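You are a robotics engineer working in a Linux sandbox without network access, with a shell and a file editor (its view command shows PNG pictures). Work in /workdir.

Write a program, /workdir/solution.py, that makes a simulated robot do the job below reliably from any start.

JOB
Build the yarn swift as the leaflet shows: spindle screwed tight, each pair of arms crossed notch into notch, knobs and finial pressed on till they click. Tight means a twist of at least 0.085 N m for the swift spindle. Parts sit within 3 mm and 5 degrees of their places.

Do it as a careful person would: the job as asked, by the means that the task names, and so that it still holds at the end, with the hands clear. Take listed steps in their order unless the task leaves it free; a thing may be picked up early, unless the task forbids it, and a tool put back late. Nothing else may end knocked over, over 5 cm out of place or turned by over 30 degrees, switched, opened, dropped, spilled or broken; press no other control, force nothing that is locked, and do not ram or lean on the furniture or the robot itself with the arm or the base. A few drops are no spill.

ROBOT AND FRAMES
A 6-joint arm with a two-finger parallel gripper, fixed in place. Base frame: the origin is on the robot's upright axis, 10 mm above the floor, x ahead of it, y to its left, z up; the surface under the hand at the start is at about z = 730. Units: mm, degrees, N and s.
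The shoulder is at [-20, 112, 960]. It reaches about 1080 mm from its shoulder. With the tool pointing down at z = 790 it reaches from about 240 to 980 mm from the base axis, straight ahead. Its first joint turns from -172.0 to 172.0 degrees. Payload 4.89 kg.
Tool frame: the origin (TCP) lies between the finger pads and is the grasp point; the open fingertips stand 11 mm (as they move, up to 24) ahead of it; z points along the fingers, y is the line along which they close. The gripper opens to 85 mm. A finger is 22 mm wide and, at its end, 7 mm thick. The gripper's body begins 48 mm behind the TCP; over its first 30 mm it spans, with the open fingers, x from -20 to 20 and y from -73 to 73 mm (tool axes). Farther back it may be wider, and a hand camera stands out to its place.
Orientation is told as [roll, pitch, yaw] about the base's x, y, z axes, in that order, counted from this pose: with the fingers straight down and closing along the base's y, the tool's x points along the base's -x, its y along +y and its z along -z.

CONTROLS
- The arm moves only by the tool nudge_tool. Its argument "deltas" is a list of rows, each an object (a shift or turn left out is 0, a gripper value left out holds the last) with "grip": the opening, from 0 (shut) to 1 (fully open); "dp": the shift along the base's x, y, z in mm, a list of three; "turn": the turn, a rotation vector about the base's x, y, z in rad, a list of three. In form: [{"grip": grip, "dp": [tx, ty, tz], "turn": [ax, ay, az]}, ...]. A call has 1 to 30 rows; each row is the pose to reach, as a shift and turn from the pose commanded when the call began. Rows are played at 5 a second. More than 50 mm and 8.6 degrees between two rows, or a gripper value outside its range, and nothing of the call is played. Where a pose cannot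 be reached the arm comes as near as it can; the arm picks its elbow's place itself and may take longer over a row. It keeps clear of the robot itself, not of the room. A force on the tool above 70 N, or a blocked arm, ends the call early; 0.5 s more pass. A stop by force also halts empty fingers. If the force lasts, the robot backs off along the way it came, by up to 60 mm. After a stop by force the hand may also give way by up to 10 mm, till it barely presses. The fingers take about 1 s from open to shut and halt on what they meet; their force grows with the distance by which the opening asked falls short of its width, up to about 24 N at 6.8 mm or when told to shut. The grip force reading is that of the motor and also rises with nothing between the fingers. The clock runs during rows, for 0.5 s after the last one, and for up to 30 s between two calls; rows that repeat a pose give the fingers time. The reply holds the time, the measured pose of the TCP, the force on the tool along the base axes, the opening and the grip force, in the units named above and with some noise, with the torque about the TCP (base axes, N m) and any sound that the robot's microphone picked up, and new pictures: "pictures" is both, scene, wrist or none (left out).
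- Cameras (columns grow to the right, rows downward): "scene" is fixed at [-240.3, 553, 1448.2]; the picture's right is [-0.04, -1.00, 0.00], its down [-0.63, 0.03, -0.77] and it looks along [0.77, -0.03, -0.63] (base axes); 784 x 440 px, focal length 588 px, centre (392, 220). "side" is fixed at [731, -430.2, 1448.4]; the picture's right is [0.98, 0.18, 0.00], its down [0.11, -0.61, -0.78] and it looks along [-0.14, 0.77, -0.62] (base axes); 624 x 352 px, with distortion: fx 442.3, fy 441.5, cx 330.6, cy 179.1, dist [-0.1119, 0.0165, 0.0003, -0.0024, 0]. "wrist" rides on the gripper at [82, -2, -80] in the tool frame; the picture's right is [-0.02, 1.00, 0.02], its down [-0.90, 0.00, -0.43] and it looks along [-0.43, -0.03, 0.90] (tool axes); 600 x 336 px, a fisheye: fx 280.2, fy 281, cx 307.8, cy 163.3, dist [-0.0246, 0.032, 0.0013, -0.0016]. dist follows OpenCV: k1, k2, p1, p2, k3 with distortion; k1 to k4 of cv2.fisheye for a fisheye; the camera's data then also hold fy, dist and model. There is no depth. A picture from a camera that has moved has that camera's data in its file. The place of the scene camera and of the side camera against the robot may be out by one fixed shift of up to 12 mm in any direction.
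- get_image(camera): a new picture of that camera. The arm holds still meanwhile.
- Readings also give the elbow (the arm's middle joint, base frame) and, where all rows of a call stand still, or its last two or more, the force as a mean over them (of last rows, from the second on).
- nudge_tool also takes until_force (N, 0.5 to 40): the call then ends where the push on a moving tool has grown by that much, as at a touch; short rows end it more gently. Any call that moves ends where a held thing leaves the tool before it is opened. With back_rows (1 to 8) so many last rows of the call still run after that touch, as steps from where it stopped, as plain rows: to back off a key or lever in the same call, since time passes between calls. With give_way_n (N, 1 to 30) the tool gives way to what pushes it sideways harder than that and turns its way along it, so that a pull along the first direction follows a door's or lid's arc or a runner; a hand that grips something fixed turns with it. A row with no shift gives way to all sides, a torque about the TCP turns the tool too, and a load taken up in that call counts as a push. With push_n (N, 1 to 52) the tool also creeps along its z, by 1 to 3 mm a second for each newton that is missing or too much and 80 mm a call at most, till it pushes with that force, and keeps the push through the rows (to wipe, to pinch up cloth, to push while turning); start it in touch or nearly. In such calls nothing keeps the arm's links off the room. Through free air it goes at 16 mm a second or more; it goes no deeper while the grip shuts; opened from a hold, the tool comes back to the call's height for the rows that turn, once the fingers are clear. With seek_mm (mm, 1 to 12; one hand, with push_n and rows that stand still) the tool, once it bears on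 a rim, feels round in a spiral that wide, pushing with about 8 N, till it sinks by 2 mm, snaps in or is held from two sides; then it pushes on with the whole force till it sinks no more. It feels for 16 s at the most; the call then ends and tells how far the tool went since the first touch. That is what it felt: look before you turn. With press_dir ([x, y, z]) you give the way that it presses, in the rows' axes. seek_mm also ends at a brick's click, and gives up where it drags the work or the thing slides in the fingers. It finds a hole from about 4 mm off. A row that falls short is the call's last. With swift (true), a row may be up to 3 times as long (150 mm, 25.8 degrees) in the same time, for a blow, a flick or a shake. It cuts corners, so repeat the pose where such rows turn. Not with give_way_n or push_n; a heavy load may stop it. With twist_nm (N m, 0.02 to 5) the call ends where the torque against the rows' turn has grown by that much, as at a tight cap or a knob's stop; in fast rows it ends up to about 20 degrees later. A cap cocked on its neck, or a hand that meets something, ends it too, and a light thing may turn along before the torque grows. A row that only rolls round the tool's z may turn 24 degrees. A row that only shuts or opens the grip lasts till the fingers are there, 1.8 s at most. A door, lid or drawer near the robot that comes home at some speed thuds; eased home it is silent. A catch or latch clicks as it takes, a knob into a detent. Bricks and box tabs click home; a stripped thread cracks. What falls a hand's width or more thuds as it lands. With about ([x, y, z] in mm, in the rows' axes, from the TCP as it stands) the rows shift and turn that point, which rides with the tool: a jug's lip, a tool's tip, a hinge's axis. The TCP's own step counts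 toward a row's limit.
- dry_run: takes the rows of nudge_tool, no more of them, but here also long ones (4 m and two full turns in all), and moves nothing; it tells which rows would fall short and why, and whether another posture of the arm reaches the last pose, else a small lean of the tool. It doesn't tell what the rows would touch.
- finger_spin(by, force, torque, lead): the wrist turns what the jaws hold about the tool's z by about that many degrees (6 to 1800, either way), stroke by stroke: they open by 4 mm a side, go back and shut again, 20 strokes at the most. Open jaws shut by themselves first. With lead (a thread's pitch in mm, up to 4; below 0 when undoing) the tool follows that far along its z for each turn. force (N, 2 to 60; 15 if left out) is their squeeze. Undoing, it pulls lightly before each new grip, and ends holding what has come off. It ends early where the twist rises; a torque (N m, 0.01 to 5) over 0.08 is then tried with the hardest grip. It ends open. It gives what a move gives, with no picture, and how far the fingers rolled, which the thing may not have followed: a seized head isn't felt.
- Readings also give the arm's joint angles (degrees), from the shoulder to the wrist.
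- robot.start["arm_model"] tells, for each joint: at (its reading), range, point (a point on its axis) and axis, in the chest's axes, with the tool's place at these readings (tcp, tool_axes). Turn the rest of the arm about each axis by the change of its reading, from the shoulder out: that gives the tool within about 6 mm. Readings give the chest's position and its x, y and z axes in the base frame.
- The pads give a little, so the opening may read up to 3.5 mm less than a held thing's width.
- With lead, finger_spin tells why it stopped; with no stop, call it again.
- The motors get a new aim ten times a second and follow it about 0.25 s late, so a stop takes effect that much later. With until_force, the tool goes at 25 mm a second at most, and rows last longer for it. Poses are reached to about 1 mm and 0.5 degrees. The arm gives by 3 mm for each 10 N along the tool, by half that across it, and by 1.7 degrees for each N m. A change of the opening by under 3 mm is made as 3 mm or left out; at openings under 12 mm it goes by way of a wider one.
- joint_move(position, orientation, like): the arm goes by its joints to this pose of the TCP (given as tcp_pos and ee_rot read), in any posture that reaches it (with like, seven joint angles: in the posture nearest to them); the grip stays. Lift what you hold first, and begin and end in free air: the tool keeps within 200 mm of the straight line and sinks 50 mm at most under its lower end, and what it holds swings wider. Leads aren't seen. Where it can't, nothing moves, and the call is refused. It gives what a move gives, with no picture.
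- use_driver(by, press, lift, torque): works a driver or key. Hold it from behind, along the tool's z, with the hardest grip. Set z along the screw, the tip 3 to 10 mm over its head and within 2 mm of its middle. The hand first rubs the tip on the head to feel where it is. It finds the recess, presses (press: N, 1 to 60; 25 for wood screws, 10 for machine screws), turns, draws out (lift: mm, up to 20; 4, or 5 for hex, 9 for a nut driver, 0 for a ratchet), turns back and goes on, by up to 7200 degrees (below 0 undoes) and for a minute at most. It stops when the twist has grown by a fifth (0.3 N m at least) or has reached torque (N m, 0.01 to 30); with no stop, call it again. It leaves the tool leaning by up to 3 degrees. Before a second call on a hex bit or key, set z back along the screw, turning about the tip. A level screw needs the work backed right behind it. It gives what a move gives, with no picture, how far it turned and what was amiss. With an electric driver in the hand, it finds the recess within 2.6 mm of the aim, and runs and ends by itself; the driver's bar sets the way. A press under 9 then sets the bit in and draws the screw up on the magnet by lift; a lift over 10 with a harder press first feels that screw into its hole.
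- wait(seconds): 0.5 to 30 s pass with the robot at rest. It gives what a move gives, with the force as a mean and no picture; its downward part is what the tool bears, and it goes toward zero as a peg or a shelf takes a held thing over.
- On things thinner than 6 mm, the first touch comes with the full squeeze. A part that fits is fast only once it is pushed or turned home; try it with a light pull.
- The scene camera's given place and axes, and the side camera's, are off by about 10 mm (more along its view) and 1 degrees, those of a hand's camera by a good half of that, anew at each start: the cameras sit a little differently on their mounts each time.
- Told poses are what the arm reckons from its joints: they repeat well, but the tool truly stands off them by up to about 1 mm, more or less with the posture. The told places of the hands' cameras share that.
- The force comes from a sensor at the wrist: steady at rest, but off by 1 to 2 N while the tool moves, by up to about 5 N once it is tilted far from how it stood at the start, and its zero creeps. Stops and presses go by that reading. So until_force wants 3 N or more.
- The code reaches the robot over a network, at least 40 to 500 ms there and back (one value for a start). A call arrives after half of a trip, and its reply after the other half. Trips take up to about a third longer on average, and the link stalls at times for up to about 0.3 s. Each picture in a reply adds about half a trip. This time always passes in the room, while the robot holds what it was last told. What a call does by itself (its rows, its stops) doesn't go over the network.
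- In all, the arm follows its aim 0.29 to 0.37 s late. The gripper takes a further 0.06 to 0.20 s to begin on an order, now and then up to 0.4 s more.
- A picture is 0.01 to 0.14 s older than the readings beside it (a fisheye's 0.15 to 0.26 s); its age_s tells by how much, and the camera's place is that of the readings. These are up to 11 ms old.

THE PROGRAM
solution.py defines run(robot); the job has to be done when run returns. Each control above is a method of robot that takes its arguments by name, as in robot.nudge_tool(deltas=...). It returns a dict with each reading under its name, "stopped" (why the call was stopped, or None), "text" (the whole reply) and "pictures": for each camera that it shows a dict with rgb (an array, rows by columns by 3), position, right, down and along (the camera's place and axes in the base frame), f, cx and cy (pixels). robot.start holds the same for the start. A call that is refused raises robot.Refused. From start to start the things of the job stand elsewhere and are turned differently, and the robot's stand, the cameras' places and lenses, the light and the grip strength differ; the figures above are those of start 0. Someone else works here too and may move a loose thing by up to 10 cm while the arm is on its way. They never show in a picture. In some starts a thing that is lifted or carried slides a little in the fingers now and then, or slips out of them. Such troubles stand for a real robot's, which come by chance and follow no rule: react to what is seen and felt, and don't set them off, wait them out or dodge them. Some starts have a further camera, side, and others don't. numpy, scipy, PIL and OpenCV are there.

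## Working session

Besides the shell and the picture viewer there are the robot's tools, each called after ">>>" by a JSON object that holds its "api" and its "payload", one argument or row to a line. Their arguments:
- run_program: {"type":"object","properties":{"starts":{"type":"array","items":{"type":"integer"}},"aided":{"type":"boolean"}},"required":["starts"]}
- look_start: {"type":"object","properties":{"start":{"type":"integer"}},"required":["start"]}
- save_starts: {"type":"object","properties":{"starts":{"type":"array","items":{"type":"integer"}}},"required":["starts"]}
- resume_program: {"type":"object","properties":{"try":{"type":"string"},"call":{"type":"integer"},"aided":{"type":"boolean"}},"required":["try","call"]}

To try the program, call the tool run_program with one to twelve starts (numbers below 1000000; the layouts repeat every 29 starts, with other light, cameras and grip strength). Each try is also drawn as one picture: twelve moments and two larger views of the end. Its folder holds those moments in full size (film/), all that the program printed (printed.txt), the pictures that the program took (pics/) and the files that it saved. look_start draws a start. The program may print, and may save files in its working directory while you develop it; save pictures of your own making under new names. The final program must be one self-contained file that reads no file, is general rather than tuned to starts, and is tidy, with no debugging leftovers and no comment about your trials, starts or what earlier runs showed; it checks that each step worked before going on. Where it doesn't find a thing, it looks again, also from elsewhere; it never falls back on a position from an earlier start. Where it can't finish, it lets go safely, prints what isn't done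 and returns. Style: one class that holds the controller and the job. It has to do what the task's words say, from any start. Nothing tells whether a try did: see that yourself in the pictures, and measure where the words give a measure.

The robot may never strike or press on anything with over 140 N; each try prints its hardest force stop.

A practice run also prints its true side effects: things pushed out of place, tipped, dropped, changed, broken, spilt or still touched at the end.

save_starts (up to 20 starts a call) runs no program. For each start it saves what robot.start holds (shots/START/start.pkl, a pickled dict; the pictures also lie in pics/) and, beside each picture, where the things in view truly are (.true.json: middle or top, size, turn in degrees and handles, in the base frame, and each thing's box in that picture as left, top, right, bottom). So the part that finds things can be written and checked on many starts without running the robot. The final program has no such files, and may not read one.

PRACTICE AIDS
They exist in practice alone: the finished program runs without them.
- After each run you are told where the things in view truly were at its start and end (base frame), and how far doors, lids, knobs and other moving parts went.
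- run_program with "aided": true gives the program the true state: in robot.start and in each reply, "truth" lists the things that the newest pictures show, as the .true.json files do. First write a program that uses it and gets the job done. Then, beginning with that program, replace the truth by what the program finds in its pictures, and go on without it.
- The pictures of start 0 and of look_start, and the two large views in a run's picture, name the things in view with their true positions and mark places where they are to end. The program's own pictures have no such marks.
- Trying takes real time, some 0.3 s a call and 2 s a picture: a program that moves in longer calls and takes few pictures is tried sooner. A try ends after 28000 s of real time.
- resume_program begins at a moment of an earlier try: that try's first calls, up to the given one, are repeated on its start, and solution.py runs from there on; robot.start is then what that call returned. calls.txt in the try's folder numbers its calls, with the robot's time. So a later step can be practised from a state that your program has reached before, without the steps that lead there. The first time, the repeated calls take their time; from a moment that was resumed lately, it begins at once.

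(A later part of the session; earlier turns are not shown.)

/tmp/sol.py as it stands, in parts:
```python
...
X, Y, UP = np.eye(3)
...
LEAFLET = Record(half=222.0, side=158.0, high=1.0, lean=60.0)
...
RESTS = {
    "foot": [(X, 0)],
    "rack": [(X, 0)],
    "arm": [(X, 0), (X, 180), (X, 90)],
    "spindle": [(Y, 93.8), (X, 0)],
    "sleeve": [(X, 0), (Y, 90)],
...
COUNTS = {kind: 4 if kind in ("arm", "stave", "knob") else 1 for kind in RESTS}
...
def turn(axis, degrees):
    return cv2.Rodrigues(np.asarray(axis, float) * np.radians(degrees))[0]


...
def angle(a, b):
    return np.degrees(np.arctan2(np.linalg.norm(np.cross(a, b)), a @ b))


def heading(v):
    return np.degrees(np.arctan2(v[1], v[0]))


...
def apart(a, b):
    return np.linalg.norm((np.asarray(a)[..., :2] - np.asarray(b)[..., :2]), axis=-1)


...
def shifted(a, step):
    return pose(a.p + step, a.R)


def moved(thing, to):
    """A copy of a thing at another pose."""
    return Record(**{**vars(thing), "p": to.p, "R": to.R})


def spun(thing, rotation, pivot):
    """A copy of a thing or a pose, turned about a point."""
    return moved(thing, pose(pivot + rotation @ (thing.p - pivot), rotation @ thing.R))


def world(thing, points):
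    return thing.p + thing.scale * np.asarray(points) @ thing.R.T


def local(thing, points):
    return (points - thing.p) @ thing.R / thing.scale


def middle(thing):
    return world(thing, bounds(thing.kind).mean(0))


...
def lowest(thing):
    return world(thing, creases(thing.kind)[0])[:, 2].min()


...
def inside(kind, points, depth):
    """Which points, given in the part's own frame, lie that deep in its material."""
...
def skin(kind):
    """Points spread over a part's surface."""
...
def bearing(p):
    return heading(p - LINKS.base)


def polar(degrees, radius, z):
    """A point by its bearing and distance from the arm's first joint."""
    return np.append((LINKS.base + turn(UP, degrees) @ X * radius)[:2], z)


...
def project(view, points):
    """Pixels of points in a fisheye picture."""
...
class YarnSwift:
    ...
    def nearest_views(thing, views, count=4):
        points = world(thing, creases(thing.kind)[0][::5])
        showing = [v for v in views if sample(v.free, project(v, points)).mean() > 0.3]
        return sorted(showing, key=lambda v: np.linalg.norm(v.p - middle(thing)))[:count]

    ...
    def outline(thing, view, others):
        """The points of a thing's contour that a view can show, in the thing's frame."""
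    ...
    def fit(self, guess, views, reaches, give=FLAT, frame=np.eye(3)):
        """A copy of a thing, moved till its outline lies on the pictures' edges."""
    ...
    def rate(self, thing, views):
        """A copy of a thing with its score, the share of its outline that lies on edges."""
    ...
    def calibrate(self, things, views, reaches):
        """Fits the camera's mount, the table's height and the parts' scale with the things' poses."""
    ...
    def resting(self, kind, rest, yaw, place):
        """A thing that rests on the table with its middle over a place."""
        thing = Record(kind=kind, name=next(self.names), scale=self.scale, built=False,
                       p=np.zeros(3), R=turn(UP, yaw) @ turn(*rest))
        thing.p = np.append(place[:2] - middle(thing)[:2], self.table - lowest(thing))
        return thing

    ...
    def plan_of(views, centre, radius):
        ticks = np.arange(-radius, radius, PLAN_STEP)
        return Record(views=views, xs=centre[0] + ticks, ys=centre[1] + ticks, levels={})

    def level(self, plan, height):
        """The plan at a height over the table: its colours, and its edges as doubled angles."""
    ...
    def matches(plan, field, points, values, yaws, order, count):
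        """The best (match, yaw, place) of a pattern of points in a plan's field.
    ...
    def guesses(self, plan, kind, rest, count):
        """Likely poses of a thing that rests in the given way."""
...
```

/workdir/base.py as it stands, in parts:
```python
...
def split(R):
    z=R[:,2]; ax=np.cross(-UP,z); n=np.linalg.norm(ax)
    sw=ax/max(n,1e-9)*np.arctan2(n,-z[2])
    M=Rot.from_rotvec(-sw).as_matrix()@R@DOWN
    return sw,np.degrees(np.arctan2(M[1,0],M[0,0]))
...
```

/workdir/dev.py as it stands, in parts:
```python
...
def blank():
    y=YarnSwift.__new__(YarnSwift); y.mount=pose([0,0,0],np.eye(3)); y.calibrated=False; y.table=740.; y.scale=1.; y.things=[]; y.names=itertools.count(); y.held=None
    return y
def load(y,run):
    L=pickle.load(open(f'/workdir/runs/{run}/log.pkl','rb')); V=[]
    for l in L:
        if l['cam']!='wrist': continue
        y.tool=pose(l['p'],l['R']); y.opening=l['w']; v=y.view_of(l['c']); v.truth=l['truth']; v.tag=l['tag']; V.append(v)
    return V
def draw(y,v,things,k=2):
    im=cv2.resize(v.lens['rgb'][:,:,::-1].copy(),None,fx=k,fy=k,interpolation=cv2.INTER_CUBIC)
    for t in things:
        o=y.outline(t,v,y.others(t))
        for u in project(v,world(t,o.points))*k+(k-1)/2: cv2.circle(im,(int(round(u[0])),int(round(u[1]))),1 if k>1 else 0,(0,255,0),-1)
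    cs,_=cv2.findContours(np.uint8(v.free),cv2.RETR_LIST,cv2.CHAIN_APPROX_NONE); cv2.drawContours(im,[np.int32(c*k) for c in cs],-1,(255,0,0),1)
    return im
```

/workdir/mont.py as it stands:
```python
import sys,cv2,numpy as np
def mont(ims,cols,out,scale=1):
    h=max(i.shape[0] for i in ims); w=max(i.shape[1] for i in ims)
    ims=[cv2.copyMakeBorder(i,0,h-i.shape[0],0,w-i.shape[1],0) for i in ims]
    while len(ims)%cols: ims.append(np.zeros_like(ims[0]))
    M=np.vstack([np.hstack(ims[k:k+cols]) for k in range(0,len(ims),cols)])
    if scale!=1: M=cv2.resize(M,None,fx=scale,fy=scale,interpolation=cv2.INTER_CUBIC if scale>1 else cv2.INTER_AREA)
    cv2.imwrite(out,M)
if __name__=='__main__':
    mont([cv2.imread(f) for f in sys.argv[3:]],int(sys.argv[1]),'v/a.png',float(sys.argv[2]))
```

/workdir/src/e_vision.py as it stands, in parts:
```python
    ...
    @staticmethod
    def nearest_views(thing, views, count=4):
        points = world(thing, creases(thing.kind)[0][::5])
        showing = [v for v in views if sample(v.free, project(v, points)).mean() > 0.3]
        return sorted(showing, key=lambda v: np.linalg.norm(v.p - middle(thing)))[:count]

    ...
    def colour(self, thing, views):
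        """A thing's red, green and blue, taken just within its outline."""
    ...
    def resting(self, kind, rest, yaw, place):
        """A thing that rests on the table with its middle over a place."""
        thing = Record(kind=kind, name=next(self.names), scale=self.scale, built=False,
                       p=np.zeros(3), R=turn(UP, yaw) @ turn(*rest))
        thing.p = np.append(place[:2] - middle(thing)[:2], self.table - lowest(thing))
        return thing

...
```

View /workdir/v/a.png

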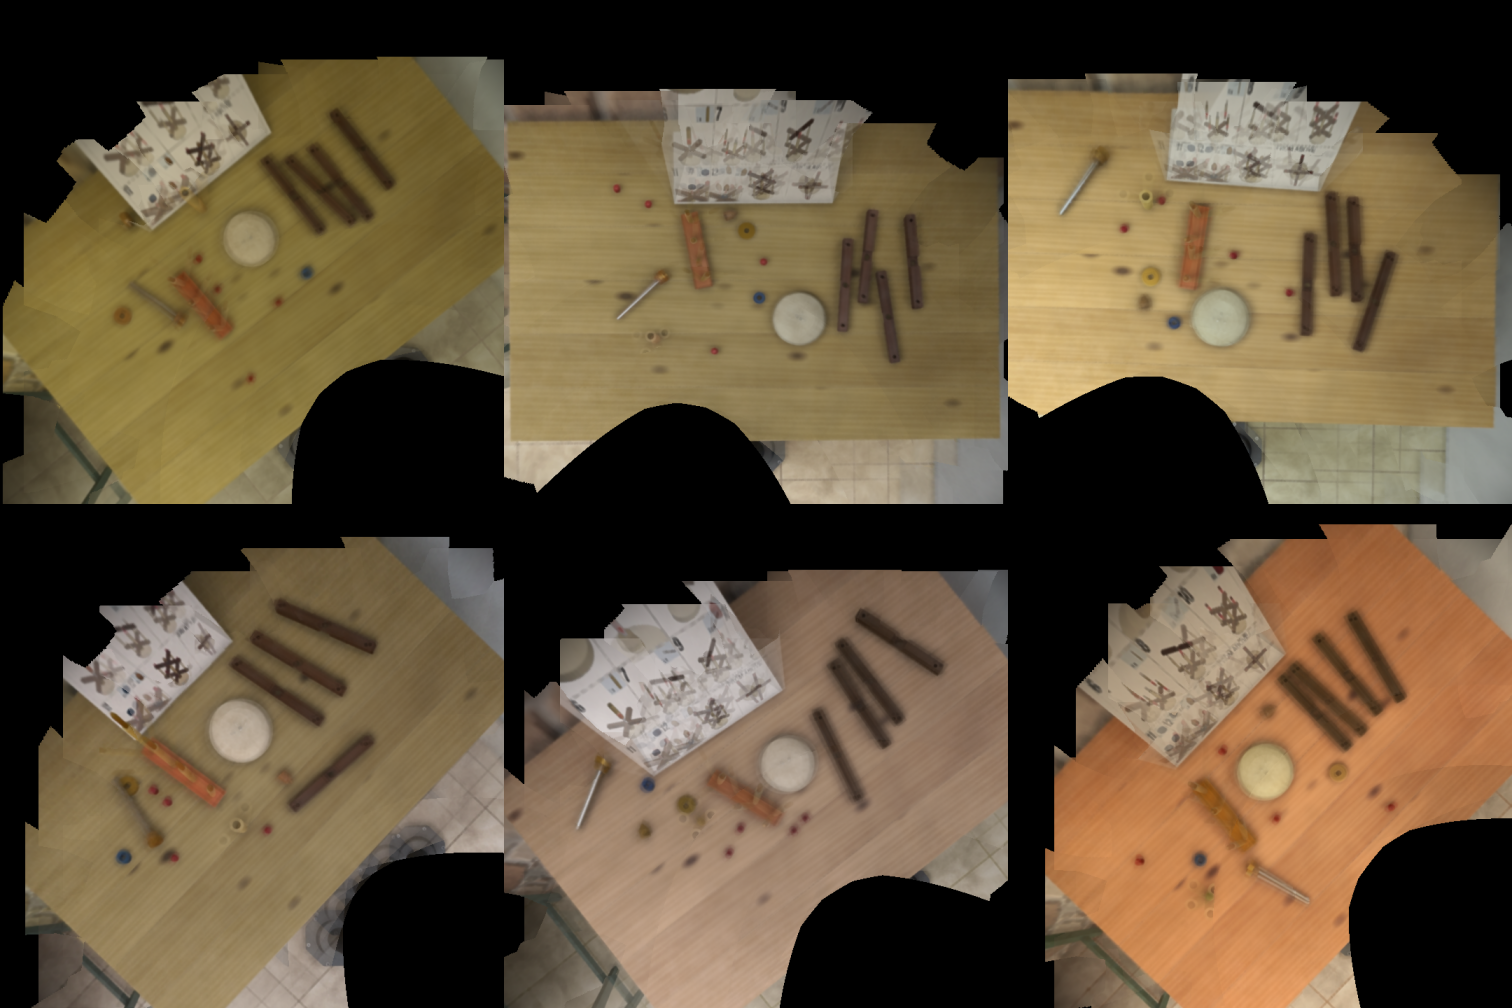

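```bash
cd /workdir && cat > src/f_find.py <<'E'

    def find_leaflet(self, plan, facing):
        """The leaflet stands where a long straight edge parts the table from a paler field."""
        colours = self.level(plan, 0).colours
        warmth = colours[..., 2] / (colours[..., 0] + 1)
        seen = colours[..., 0] > 5
        pale = np.clip(np.median(warmth[seen]) - warmth, 0, 0.25) * seen
        along = np.arange(-LEAFLET.half - 60, LEAFLET.half + 60, 4)
        points = np.array([(x, y) for x in (-20, -8, 8, 20) for y in along])
        within = (points[:, 0] > 0) & (np.abs(points[:, 1]) < LEAFLET.half)
        found = []
        for _, yaw, place in self.matches(plan, pale, points, within - within.mean(),
                                          facing + np.arange(-50, 50, 2), 0, 3):
            place = place + turn(UP, yaw)[:2, 0] * LEAFLET.side * np.cos(np.radians(LEAFLET.lean))
            guess = self.resting("leaflet", (X, LEAFLET.lean), yaw - 90, place)
            found.append(self.fit(guess, plan.views, (8, 6, 4, 3)))
        return max(found, key=lambda thing: thing.score)

    def find_foot(self, plan):
        """Finds the foot, which tells the parts' scale and the table's height."""
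        found = []
        for self.scale in (0.92, 0.97, 1.02, 1.07):
            found += [self.fit(guess, self.nearest_views(guess, plan.views), (8, 6, 4, 3, 2), (20, 20, 20, 0.1, 0.1, 1))
                      for guess in self.guesses(plan, "foot", (X, 0), 2)]
        foot = max(found, key=lambda thing: thing.score)
        self.scale, self.table = foot.scale, foot.p[2]
        return foot
E
cat > t2.py <<'E'
from dev import *
import json
out={}
for st in map(int,sys.argv[1:]):
    y=blank(); V=load(y,f'009_start{st}'); t0=time.time()
    b0=bearing(V[2].tool.p); c=polar(b0,680,0); plan=y.plan_of(V,c,700)
    lf=y.find_leaflet(plan,b0); y.things=[lf]
    f=y.find_foot(plan); y.things.append(f)
    y.calibrate([f],V,(5,4,3,2,2))
    lf.p[2]+=y.table-lowest(lf)
    lf=y.things[0]=y.fit(lf,V,(8,6,4,3,2),(20,20,3,3,.1,20),turn(UP,heading(lf.R[:,0])))
    print('==',st,round(y.scale,3),round(y.table,1),'leaf',round(lf.score,2),lf.shown,round(angle(lf.R[:,2],UP),1),round(lowest(lf)-y.table,1),round(heading(lf.R[:,1])-b0),round(time.time()-t0))
    plan=y.plan_of(V,c,700)
    for kind in ('rack','arm'):
        G=y.guesses(plan,kind,RESTS[kind][0],COUNTS[kind]+2+(kind=='arm')*4)
        if kind=='arm': G+=[spun(g,turn(g.R[:,0],180),middle(g)) for g in G]
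        F=sorted([y.fit(g,y.nearest_views(g,V),(5,4,3,2,2)) for g in G],key=lambda t:-t.score); n=0
        for t in F:
            if n<COUNTS[kind] and not any(inside(o.kind,local(o,world(t,skin(kind))),-1).mean()>0.1 for o in y.things): y.things.append(t); n+=1
    y.calibrate(y.things[1:],V,(4,3,2,2)); print(round(y.scale,3),round(y.table,1),y.mount.p.round(1),[round(float(y.rate(t,y.nearest_views(t,V)).score),2) for t in y.things])
    rack=y.things[2]
    for k in (-1.5,-.5,.5,1.5):
        s=y.resting('stave',(X,0),0,world(rack,[60*k,0,0])); s.p[2]+=4.7; y.things.append(s)
    print('staves',[round(float(y.fit(s,y.nearest_views(s,V),(3,2,2),(1,1,1,3,3,.1)).score),2) for s in y.things[-4:]])
    pickle.dump((y.things,y.mount,y.scale,y.table),open(f'/tmp/big{st}.pkl','wb'))
    v=max(V,key=lambda v:len(y.outline(lf,v,[]).points)); out[st]=draw(y,v,y.things,1)
mont(list(out.values()),3,'v/a%s.png'%sys.argv[1],0.85)
E
(python3 t2.py 1 2 3 5 6 10 > /tmp/o1 2>&1 &  python3 t2.py 13 14 16 18 19 22 > /tmp/o2 2>&1; wait); cat /tmp/o1 /tmp/o2
```

```text
== 1 0.912 753.5 leaf 0.58 636 59.5 4.9 4 2
0.917 750.1 [2.2 0.5 3.6] [0.49, 0.79, 0.78, 0.77, 0.76, 0.76, 0.72]
staves [0.68, 0.66, 0.74, 0.68]
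== 2 1.045 731.3 leaf 0.72 637 60.5 2.2 -1 2
1.045 732.9 [ 3.9 -1.8 -1.7] [0.46, 0.79, 0.63, 0.8, 0.74, 0.77, 0.67]
staves [0.8, 0.75, 0.77, 0.64]
== 3 0.922 738.0 leaf 0.73 985 57.8 5.5 18 2
0.924 741.9 [ 1.9 -0.2 -7.3] [0.63, 0.82, 0.82, 0.81, 0.78, 0.76, 0.79]
staves [0.79, 0.76, 0.77, 0.72]
== 5 1.011 745.0 leaf 0.79 719 59.2 1.1 22 2
1.012 750.5 [ 4.2  2.3 -4.8] [0.72, 0.76, 0.82, 0.81, 0.82, 0.8, 0.77]
staves [0.72, 0.79, 0.74, 0.78]
== 6 0.953 741.7 leaf 0.4 393 60.3 -1.8 4 2
0.956 741.2 [5.1 1.3 2.2] [0.34, 0.74, 0.76, 0.82, 0.81, 0.8, 0.77]
staves [0.73, 0.74, 0.7, 0.7]
== 10 1.012 717.0 leaf 0.31 1014 59.9 8.7 2 2
1.002 729.5 [  9.    1.4 -10.6] [0.21, 0.75, 0.71, 0.8, 0.72, 0.72, 0.74]
staves [0.68, 0.72, 0.74, 0.69]
== 13 1.062 745.1 leaf 0.34 524 59.7 -0.1 0 2
1.066 743.8 [-0.2 -3.9  1.4] [0.31, 0.82, 0.86, 0.84, 0.84, 0.81, 0.74]
staves [0.78, 0.76, 0.73, 0.69]
== 14 0.945 748.0 leaf 0.79 756 58.9 1.3 17 2
0.949 746.3 [ 1.   5.9 -0.6] [0.68, 0.84, 0.79, 0.77, 0.74, 0.72, 0.67]
staves [0.72, 0.72, 0.7, 0.64]
== 16 0.984 753.3 leaf 0.78 921 59.1 4.0 3 2
0.989 751.4 [8.2 2.7 1.4] [0.7, 0.82, 0.68, 0.86, 0.85, 0.78, 0.77]
staves [0.68, 0.76, 0.7, 0.73]
== 18 0.95 745.7 leaf 0.28 759 58.2 0.3 11 2
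0.954 744.5 [ 1.1 -1.1  1.9] [0.26, 0.8, 0.72, 0.82, 0.82, 0.81, 0.79]
staves [0.71, 0.65, 0.68, 0.67]
== 19 0.984 748.6 leaf 0.83 863 59.9 4.2 -2 2
0.987 747.3 [ 0.5 -1.9  3.2] [0.48, 0.8, 0.72, 0.79, 0.8, 0.75, 0.72]
staves [0.75, 0.72, 0.8, 0.76]
== 22 1.065 742.3 leaf 0.73 539 59.5 1.7 5 2
1.069 740.3 [2.4 1.7 0.5] [0.68, 0.78, 0.7, 0.78, 0.74, 0.74, 0.69]
staves [0.67, 0.75, 0.7, 0.66]
```

```bash
cd /workdir && python3 mont.py 1 1 v/a1.png v/a13.png
```

```text
(no output)
```

View /workdir/v/a.png

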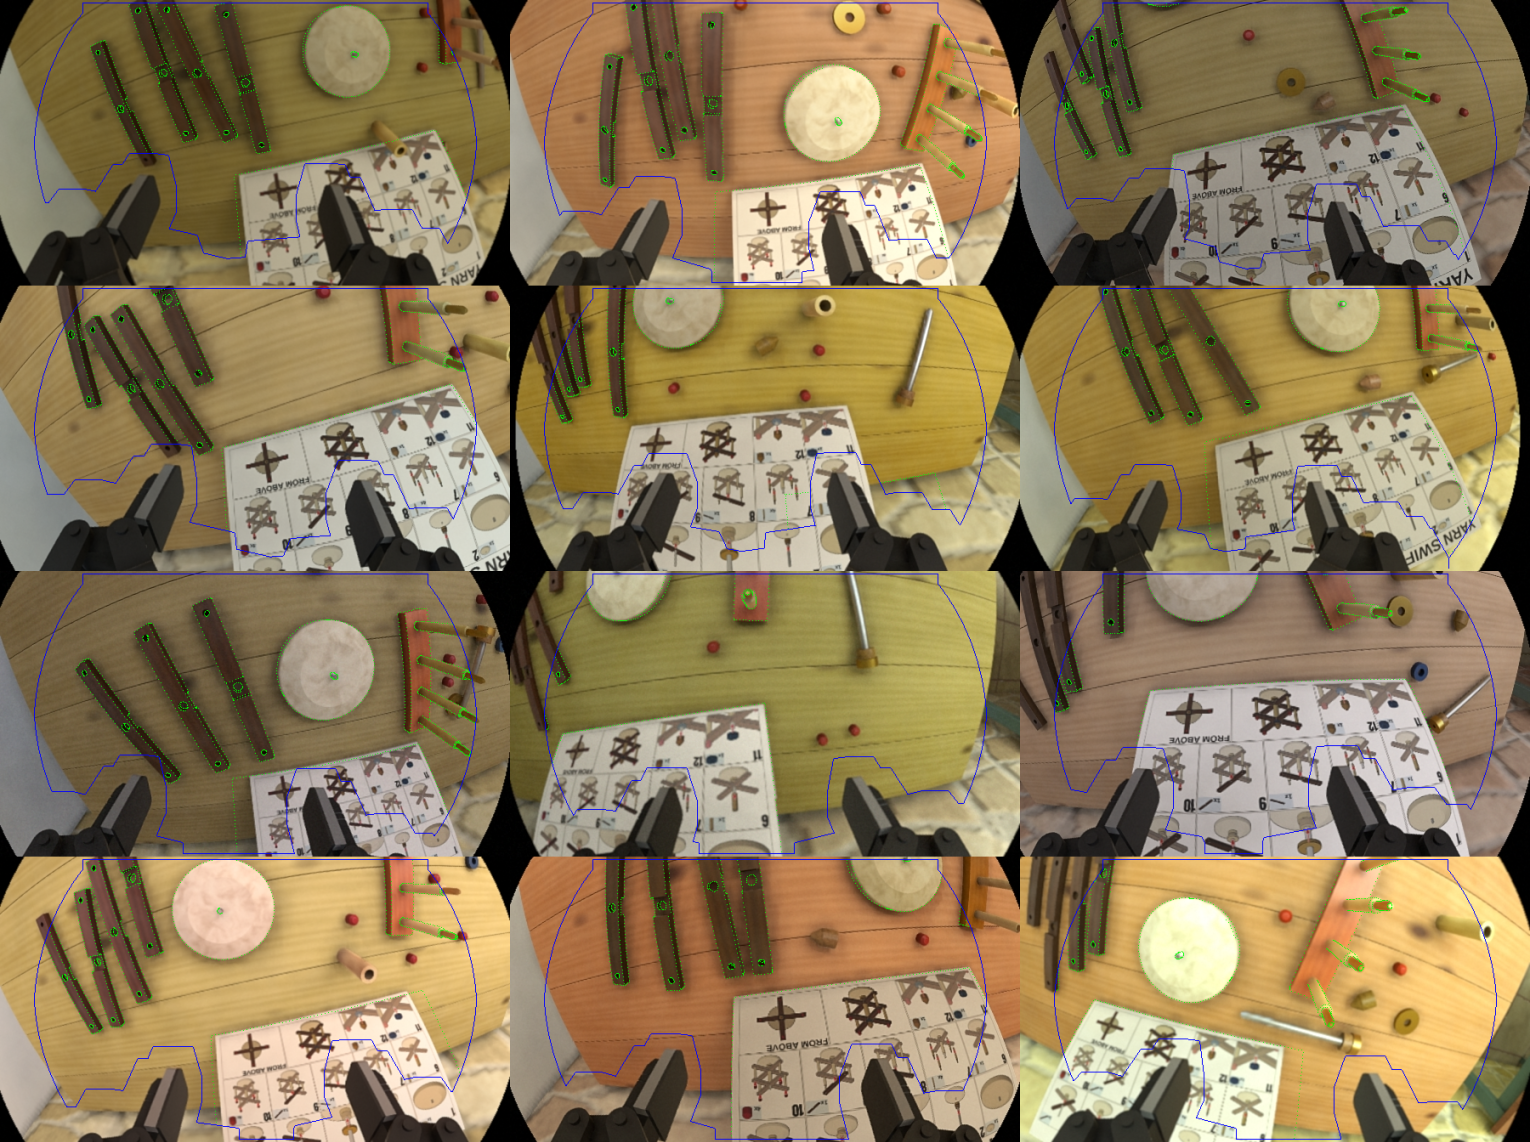

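```bash
cd /workdir && python3 - <<'E'
import json,glob
for st in (0,2,3,5,8,11,14,16,17,21,27):
    T=json.load(open(f'shots/{st}/pics/000_scene.true.json'))
    T=T if isinstance(T,list) else T['things']
    d={}
    for t in T: d.setdefault(t['name'].split()[-1],t['size'])
    print(st,d)
print(T[0])
E
cat > t3.py <<'E'
from dev import *
ims=[]
for st in map(int,sys.argv[1:]):
    y=blank(); y.things,y.mount,y.scale,y.table=pickle.load(open(f'/tmp/big{st}.pkl','rb')); V=load(y,f'009_start{st}')
    f=y.things[1]
    for v in y.nearest_views(f,V,6)[::5]:
        im=draw(y,v,[f],3); u=(project(v,middle(f))*3).astype(int)
        ims.append(cv2.getRectSubPix(im,(480,480),(float(u[0]),float(u[1]))))
mont(ims,4,'v/a.png',0.8)
E
python3 t3.py 10 18 13 5
```

```text
0 {'foot': [162.0, 162.0, 47.0], 'ring': [51.0, 51.0, 8.0], 'arm': [283.0, 28.0, 18.0], 'sleeve': [27.0, 27.0, 101.0], 'stave': [15.0, 15.0, 147.0], 'collar': [34.0, 34.0, 12.0], 'spindle': [38.0, 38.0, 203.0], 'knob': [19.0, 19.0, 21.0]}
2 {'foot': [167.0, 167.0, 49.0], 'ring': [52.0, 52.0, 8.0], 'arm': [292.0, 29.0, 19.0], 'sleeve': [28.0, 28.0, 104.0], 'stave': [16.0, 16.0, 152.0], 'collar': [35.0, 35.0, 12.0], 'spindle': [40.0, 40.0, 209.0], 'knob': [20.0, 20.0, 22.0]}
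3 {'foot': [148.0, 148.0, 44.0], 'ring': [46.0, 46.0, 7.0], 'arm': [259.0, 26.0, 17.0], 'sleeve': [25.0, 25.0, 93.0], 'stave': [14.0, 14.0, 135.0], 'collar': [31.0, 31.0, 11.0], 'spindle': [35.0, 35.0, 186.0], 'knob': [18.0, 18.0, 19.0]}
5 {'foot': [163.0, 163.0, 48.0], 'ring': [51.0, 51.0, 8.0], 'arm': [284.0, 28.0, 18.0], 'sleeve': [27.0, 27.0, 102.0], 'stave': [15.0, 15.0, 148.0], 'collar': [35.0, 35.0, 12.0], 'spindle': [39.0, 39.0, 204.0], 'knob': [19.0, 19.0, 21.0]}
8 {'foot': [169.0, 169.0, 50.0], 'ring': [53.0, 53.0, 8.0], 'arm': [296.0, 30.0, 19.0], 'sleeve': [29.0, 29.0, 106.0], 'stave': [16.0, 16.0, 154.0], 'collar': [36.0, 36.0, 13.0], 'spindle': [40.0, 40.0, 212.0], 'knob': [20.0, 20.0, 22.0]}
11 {'foot': [155.0, 155.0, 46.0], 'ring': [48.0, 48.0, 8.0], 'arm': [271.0, 27.0, 17.0], 'sleeve': [26.0, 26.0, 97.0], 'stave': [15.0, 15.0, 141.0], 'collar': [33.0, 33.0, 12.0], 'spindle': [37.0, 37.0, 194.0], 'knob': [18.0, 18.0, 20.0]}
14 {'foot': [152.0, 152.0, 45.0], 'ring': [48.0, 48.0, 8.0], 'arm': [266.0, 27.0, 17.0], 'sleeve': [26.0, 26.0, 95.0], 'stave': [14.0, 14.0, 139.0], 'collar': [32.0, 32.0, 11.0], 'spindle': [36.0, 36.0, 191.0], 'knob': [18.0, 18.0, 20.0]}
16 {'foot': [159.0, 159.0, 47.0], 'ring': [50.0, 50.0, 8.0], 'arm': [278.0, 28.0, 18.0], 'sleeve': [27.0, 27.0, 99.0], 'stave': [15.0, 15.0, 145.0], 'collar': [34.0, 34.0, 12.0], 'spindle': [38.0, 38.0, 199.0], 'knob': [19.0, 19.0, 21.0]}
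17 {'foot': [166.0, 166.0, 49.0], 'ring': [52.0, 52.0, 8.0], 'arm': [291.0, 29.0, 19.0], 'sleeve': [28.0, 28.0, 104.0], 'stave': [16.0, 16.0, 152.0], 'collar': [35.0, 35.0, 12.0], 'spindle': [39.0, 39.0, 208.0], 'knob': [20.0, 20.0, 22.0]}
21 {'foot': [165.0, 165.0, 49.0], 'ring': [52.0, 52.0, 8.0], 'arm': [289.0, 29.0, 19.0], 'sleeve': [28.0, 28.0, 103.0], 'stave': [16.0, 16.0, 151.0], 'collar': [35.0, 35.0, 12.0], 'spindle': [39.0, 39.0, 207.0], 'knob': [20.0, 20.0, 22.0]}
27 {'foot': [148.0, 148.0, 44.0], 'ring': [46.0, 46.0, 7.0], 'arm': [259.0, 26.0, 17.0], 'sleeve': [25.0, 25.0, 93.0], 'stave': [14.0, 14.0, 135.0], 'collar': [31.0, 31.0, 11.0], 'spindle': [35.0, 35.0, 186.0], 'knob': [18.0, 18.0, 19.0]}
{'name': 'stone foot', 'centre': [622.0, 415.0, 754.0], 'size': [148.0, 148.0, 44.0], 'yaw': 133.0, 'tilt': 0, 'foot_top_z': [732.0, 775.0], 'box': [340, 169, 418, 246]}
```

View /workdir/v/a.png

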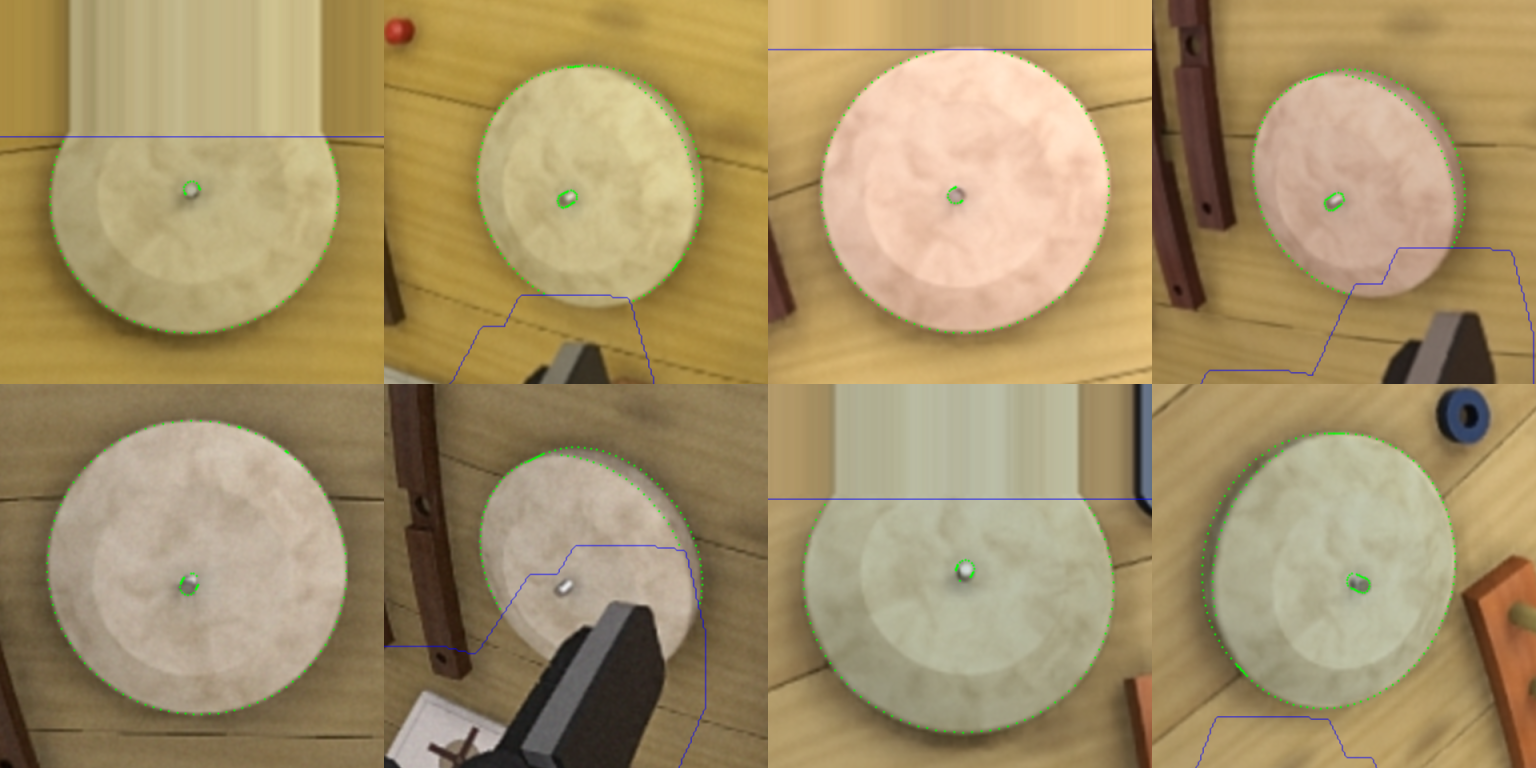

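```bash
cd /workdir && python3 - <<'E'
s=open('src/f_find.py').read()
a=s.index("        found = []\n        for _, yaw"); b=s.index("    def find_foot")
s=s[:a]+'''        found = []
        yaws = facing + np.arange(-50, 50, 1.5)
        for _, yaw, place in self.matches(plan, pale, points, within - within.mean(), yaws, 0, 3):
            place = place + turn(UP, yaw)[:2, 0] * LEAFLET.side * np.cos(np.radians(LEAFLET.lean))
            guess = self.resting("leaflet", (X, LEAFLET.lean), yaw - 90, place)
            views = self.nearest_views(guess, plan.views, 5, 0.15)
            guess = self.fit(guess, views, (8, 6, 4))
            slid = [self.rate(moved(guess, shifted(guess, way * guess.R[:, 0])), views)
                    for way in range(-360, 360, 3)]
            found.append(self.fit(max(slid, key=lambda thing: thing.score), views, (4, 3, 2)))
        return max(found, key=lambda thing: thing.score)

'''+s[b:]
open('src/f_find.py','w').write(s)
s=open('src/e_vision.py').read()
s=s.replace("def nearest_views(thing, views, count=4):","def nearest_views(thing, views, count=4, share=0.3):").replace(".mean() > 0.3]",".mean() > share]")
s=s.replace("""name=next(self.names), scale=self.scale, built=False,
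                       p=np.zeros(3), R=turn(UP, yaw) @ turn(*rest))""","""name=next(self.names), built=False, p=np.zeros(3),
                       R=turn(UP, yaw) @ turn(*rest), scale=1.0 if kind == "leaflet" else self.scale)""")
open('src/e_vision.py','w').write(s)
E
cat > t4.py <<'E'
from dev import *
ims=[]
for st in map(int,sys.argv[1:]):
    y=blank(); y.things,y.mount,y.scale,y.table=pickle.load(open(f'/tmp/big{st}.pkl','rb')); y.calibrated=True; V=load(y,f'009_start{st}'); y.names=itertools.count(1000)
    b0=bearing(V[2].tool.p); c=polar(b0,680,0); plan=y.plan_of(V,c,700); t0=time.time()
    y.things.pop(0); lf=y.find_leaflet(plan,b0); y.things.insert(0,lf)
    print('==',st,'leaf',round(lf.score,2),round(time.time()-t0))
    pickle.dump((y.things,y.mount,y.scale,y.table),open(f'/tmp/big{st}.pkl','wb'))
    for kind in ('spindle','sleeve','ring','collar','knob','finial'):
        t0=time.time(); F=[]
        for k,rest in enumerate(RESTS[kind]):
            for g in y.guesses(plan,kind,rest,COUNTS[kind]+(6 if k==0 else 2)):
                t=y.fit(g,y.nearest_views(g,V),(5,4,3,2,2)); t.rest=k; F.append(t)
        F.sort(key=lambda t:-t.score); K=[]
        for t in F:
            if not any(apart(middle(t),middle(o))<15 for o in K): K.append(t)
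        print('  ',kind,' '.join('%.2f/%d/%s'%(t.score,t.rest,','.join(str(int(v)) for v in y.colour(t,y.nearest_views(t,V)))) for t in K[:COUNTS[kind]+2]))
        y.things+=K[:COUNTS[kind]]
        for t in K[:COUNTS[kind]]:
            v=y.nearest_views(t,V,1,.9)[0]; u=project(v,middle(t))*2
            ims.append(cv2.getRectSubPix(draw(y,v,[t],2),(120,120),(float(u[0]),float(u[1]))))
mont(ims,9,'v/a%s.png'%sys.argv[1])
E
(python3 t4.py 1 2 3 5 6 10 > /tmp/o1 2>&1 &  python3 t4.py 13 14 16 18 19 22 > /tmp/o2 2>&1; wait); cat /tmp/o1 /tmp/o2;  python3 mont.py 1 1 v/a1.png v/a13.png
```

```text
== 1 leaf 0.72 4
   spindle 0.46/0/107,85,51 0.24/1/71,74,66 0.16/0/112,95,48
   sleeve 0.67/0/138,108,51 0.24/1/124,115,83 0.23/0/82,81,64
   ring 0.80/0/110,76,31 0.25/0/103,91,57 0.11/0/118,100,50
   collar 0.79/0/49,59,72 0.17/0/109,89,45 0.15/0/108,85,45
   knob 0.85/0/105,37,16 0.84/0/114,40,18 0.83/0/104,36,15 0.81/0/105,37,16 0.33/0/105,79,35 0.26/0/123,119,90
   finial 0.27/0/83,74,46 0.22/0/70,62,40 0.20/0/102,94,67
== 2 leaf 0.72 3
   spindle 0.54/0/145,122,69 0.19/0/156,114,75 0.18/0/169,126,82
   sleeve 0.76/0/226,175,97 0.23/1/154,111,70 0.13/1/185,167,124
   ring 0.80/0/191,149,63 0.27/0/148,109,80 0.24/0/112,77,48
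   collar 0.82/0/70,78,93 0.24/0/159,112,72 0.24/0/156,106,69
   knob 0.90/0/135,59,25 0.90/0/152,63,28 0.88/0/144,62,27 0.83/0/145,62,28 0.34/1/112,101,83 0.24/0/72,80,81
   finial 0.72/0/115,85,33 0.31/0/91,85,75 0.27/0/95,91,82
== 3 leaf 0.78 3
   spindle 0.52/0/113,86,59 0.22/0/85,71,57 0.21/1/70,74,81
   sleeve 0.73/0/160,134,94 0.52/1/159,153,143 0.30/1/94,78,62
   ring 0.85/0/104,81,29 0.28/0/28,26,24 0.22/0/113,98,72
   collar 0.89/0/52,66,88 0.21/0/126,103,67 0.20/0/128,104,68
   knob 0.95/0/116,43,36 0.94/0/108,44,34 0.94/0/112,44,37 0.93/0/121,48,39 0.35/1/100,81,51 0.24/0/61,52,43
   finial 0.37/0/152,137,117 0.34/0/71,59,49 0.33/0/79,80,81
Traceback (most recent call last):
  File "/workdir/t4.py", line 20, in <module>
    v=y.nearest_views(t,V,1,.9)[0]; u=project(v,middle(t))*2
      ~~~~~~~~~~~~~~~~~~~~~~~~~^^^
IndexError: list index out of range
== 13 leaf 0.72 4
   spindle 0.49/0/105,80,45 0.20/0/101,88,76 0.19/0/102,89,78
   sleeve 0.73/0/176,152,104 0.31/1/90,77,67 0.25/1/106,94,82
   ring 0.82/0/93,69,28 0.21/0/76,61,41 0.19/0/112,96,77
   collar 0.88/0/50,66,85 0.21/0/127,89,57 0.21/0/101,64,53
   knob 0.93/0/107,36,35 0.93/0/112,39,37 0.92/0/116,41,40 0.90/0/119,42,40 0.27/0/76,62,49 0.26/0/75,75,77
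   finial 0.66/0/126,86,54 0.44/1/77,77,79 0.39/1/53,70,82
== 14 leaf 0.78 3
   spindle 0.51/0/111,95,47 0.22/0/137,127,73 0.16/1/120,131,94
   sleeve 0.58/0/169,149,88 0.43/1/197,184,151 0.32/1/194,187,147
   ring 0.74/0/158,119,54 0.18/0/138,128,77 0.16/0/136,120,65
   collar 0.81/0/72,86,107 0.19/0/97,91,66 0.18/0/124,103,53
   knob 0.86/0/117,49,32 0.85/0/113,48,31 0.84/0/110,46,27 0.84/0/106,46,27 0.40/1/122,107,51 0.38/0/148,138,112
   finial 0.58/0/111,89,51 0.31/0/147,133,109 0.30/0/141,125,63
== 16 leaf 0.74 4
   spindle 0.26/0/104,84,64 0.17/0/126,103,90 0.17/0/120,98,81
   sleeve 0.74/0/158,130,87 0.27/1/96,85,70 0.19/1/112,102,87
   ring 0.83/0/101,77,36 0.31/0/68,52,42 0.24/0/97,79,65
   collar 0.87/0/52,64,90 0.27/0/100,76,44 0.18/0/128,99,85
   knob 0.95/0/102,39,42 0.94/0/101,38,42 0.92/0/107,40,43 0.92/0/100,39,44 0.59/1/26,25,25 0.43/1/59,49,44
   finial 0.77/0/100,75,39 0.45/0/115,88,49 0.43/1/60,55,55
== 18 leaf 0.66 4
   spindle 0.53/0/137,100,73 0.22/1/107,100,99 0.20/0/153,127,86
   sleeve 0.55/0/177,133,94 0.32/1/145,120,92 0.28/1/148,124,97
   ring 0.75/0/209,165,97 0.26/0/118,94,57 0.21/0/187,155,94
   collar 0.79/0/65,75,93 0.21/0/159,107,62 0.16/0/168,133,83
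   knob 0.89/0/134,42,37 0.88/0/150,48,40 0.84/0/136,45,37 0.83/0/131,46,35 0.39/1/88,79,76 0.36/0/108,96,93
   finial 0.66/0/157,104,58 0.34/0/109,98,92 0.33/0/105,86,62
== 19 leaf 0.7 3
   spindle 0.27/0/144,101,61 0.20/0/126,102,79 0.19/1/93,84,76
   sleeve 0.78/0/170,141,73 0.38/1/135,110,86 0.33/1/124,101,78
   ring 0.77/0/151,106,54 0.23/0/154,100,71 0.18/0/122,77,46
   collar 0.87/0/58,62,75 0.20/0/129,86,49 0.18/0/169,106,65
   knob 0.92/0/130,40,21 0.88/0/149,41,23 0.86/0/126,38,24 0.84/0/131,38,21 0.18/0/125,96,72 0.17/0/132,84,59
   finial 0.68/0/120,79,44 0.48/0/107,96,81 0.13/0/141,88,59
== 22 leaf 0.74 3
   spindle 0.39/0/163,134,81 0.19/0/121,114,76 0.19/0/116,108,72
   sleeve 0.67/0/238,218,120 0.40/1/114,111,73 0.35/1/118,114,75
   ring 0.83/0/161,122,31 0.41/0/53,59,55 0.27/0/181,147,95
   collar 0.78/0/76,100,124 0.21/0/138,109,42 0.21/0/188,140,80
   knob 0.86/0/179,67,28 0.81/0/174,66,25 0.81/0/187,72,33 0.76/0/190,73,32 0.60/0/59,56,43 0.27/1/117,117,85
   finial 0.74/0/137,107,39 0.34/0/82,94,93 0.30/0/107,122,118
```

View /workdir/v/a.png

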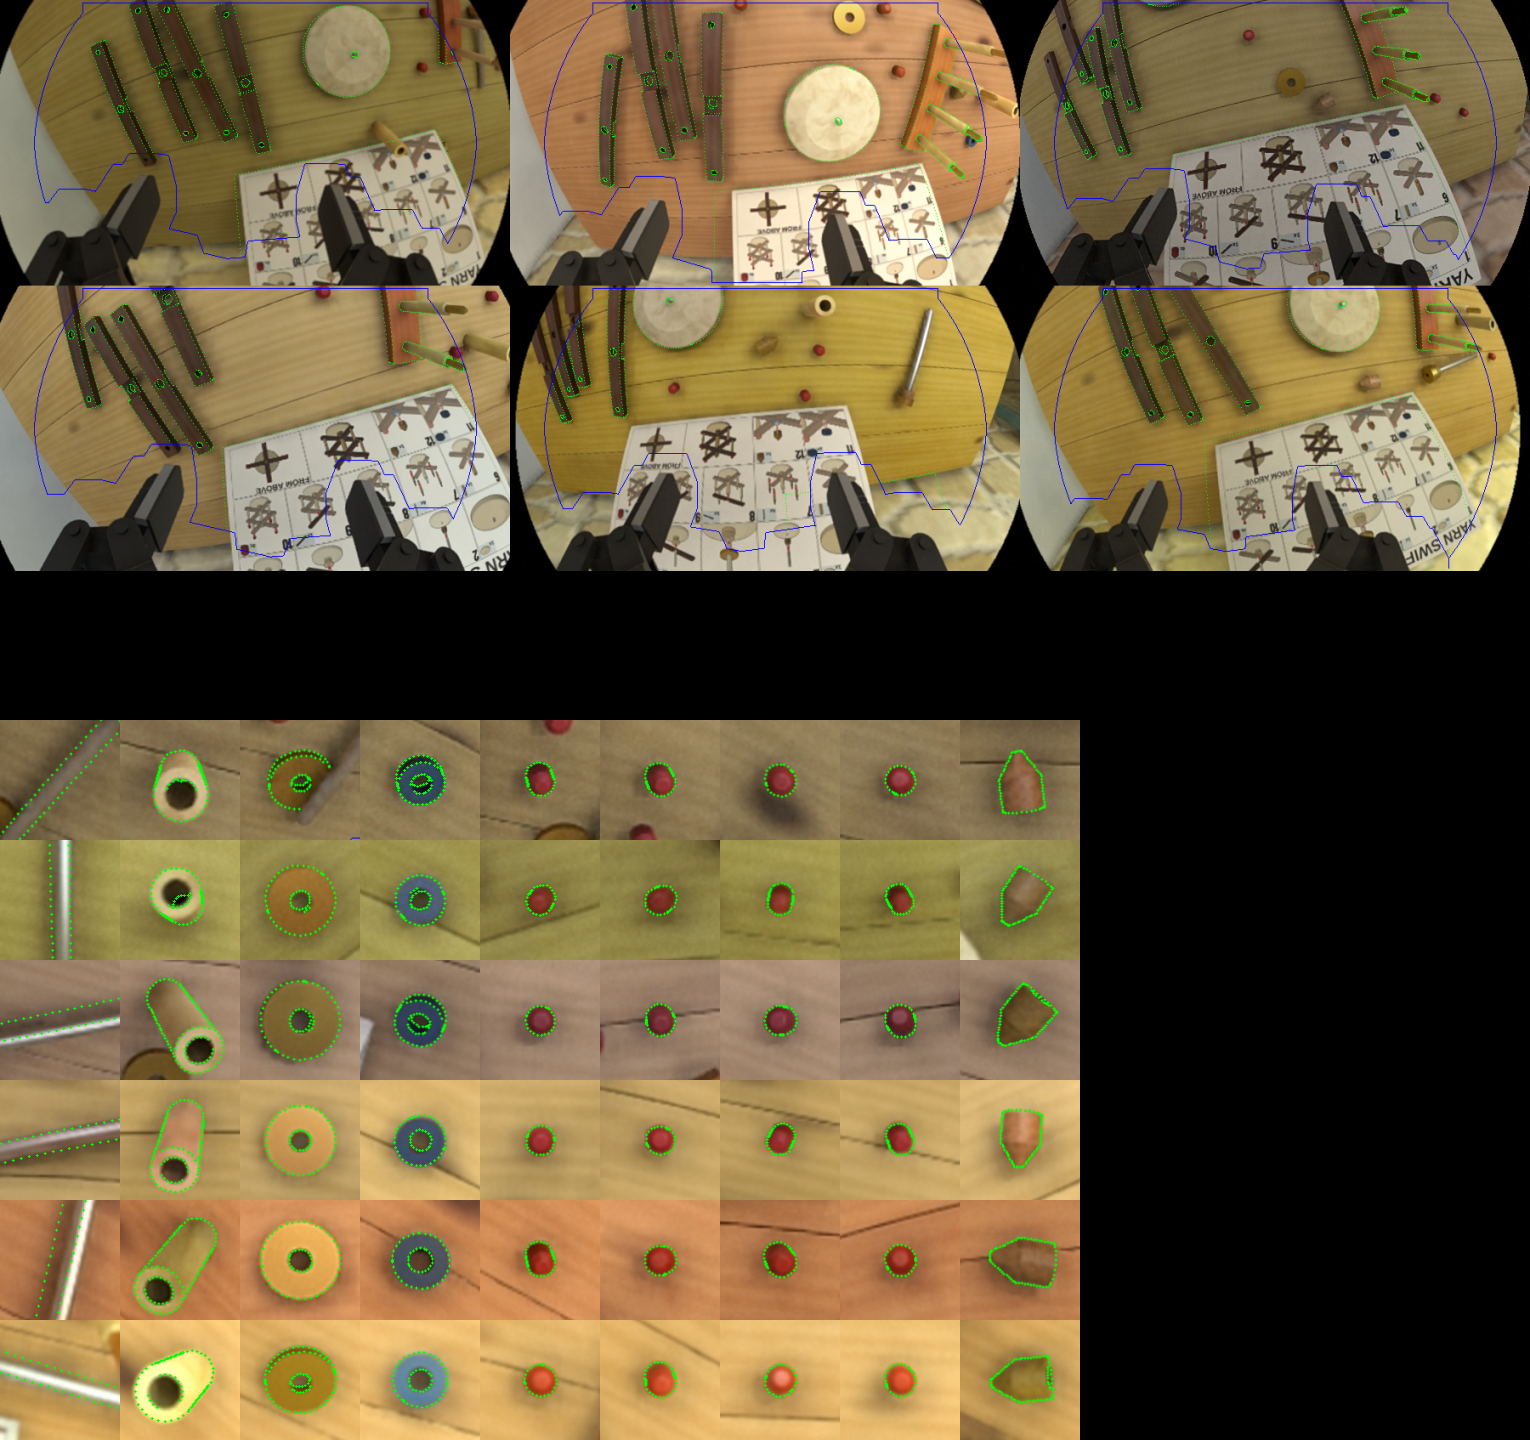

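```bash
cd /workdir && cat > t3.py <<'E'
from dev import *
ims=[]
for st in map(int,sys.argv[1:]):
    y=blank(); y.things,y.mount,y.scale,y.table=pickle.load(open(f'/tmp/big{st}.pkl','rb')); y.calibrated=True; V=load(y,f'009_start{st}'); y.names=itertools.count(1000)
    b0=bearing(V[2].tool.p); c=polar(b0,680,0); plan=y.plan_of(V,c,700)
    t=max([y.fit(g,y.nearest_views(g,V),(5,4,3,2,2)) for g in y.guesses(plan,'spindle',RESTS['spindle'][0],4)],key=lambda t:t.score)
    pickle.dump(t,open(f'/tmp/sp{st}.pkl','wb'))
    v=y.nearest_views(t,V,1,.95)[0]; u=project(v,middle(t)); d=project(v,world(t,[0,0,200]))-project(v,t.p)
    M=cv2.getRotationMatrix2D((float(u[0]),float(u[1])),heading(d),3.5); M[:,2]+=np.array([375,80])-u
    ims.append(cv2.warpAffine(v.lens['rgb'][:,:,::-1],M,(750,160),flags=cv2.INTER_CUBIC))
mont(ims,2,'v/a.png')
E
python3 t3.py 1 2 3 5 6 10 13 14 16 18 19 22
```

```text
(no output)
```

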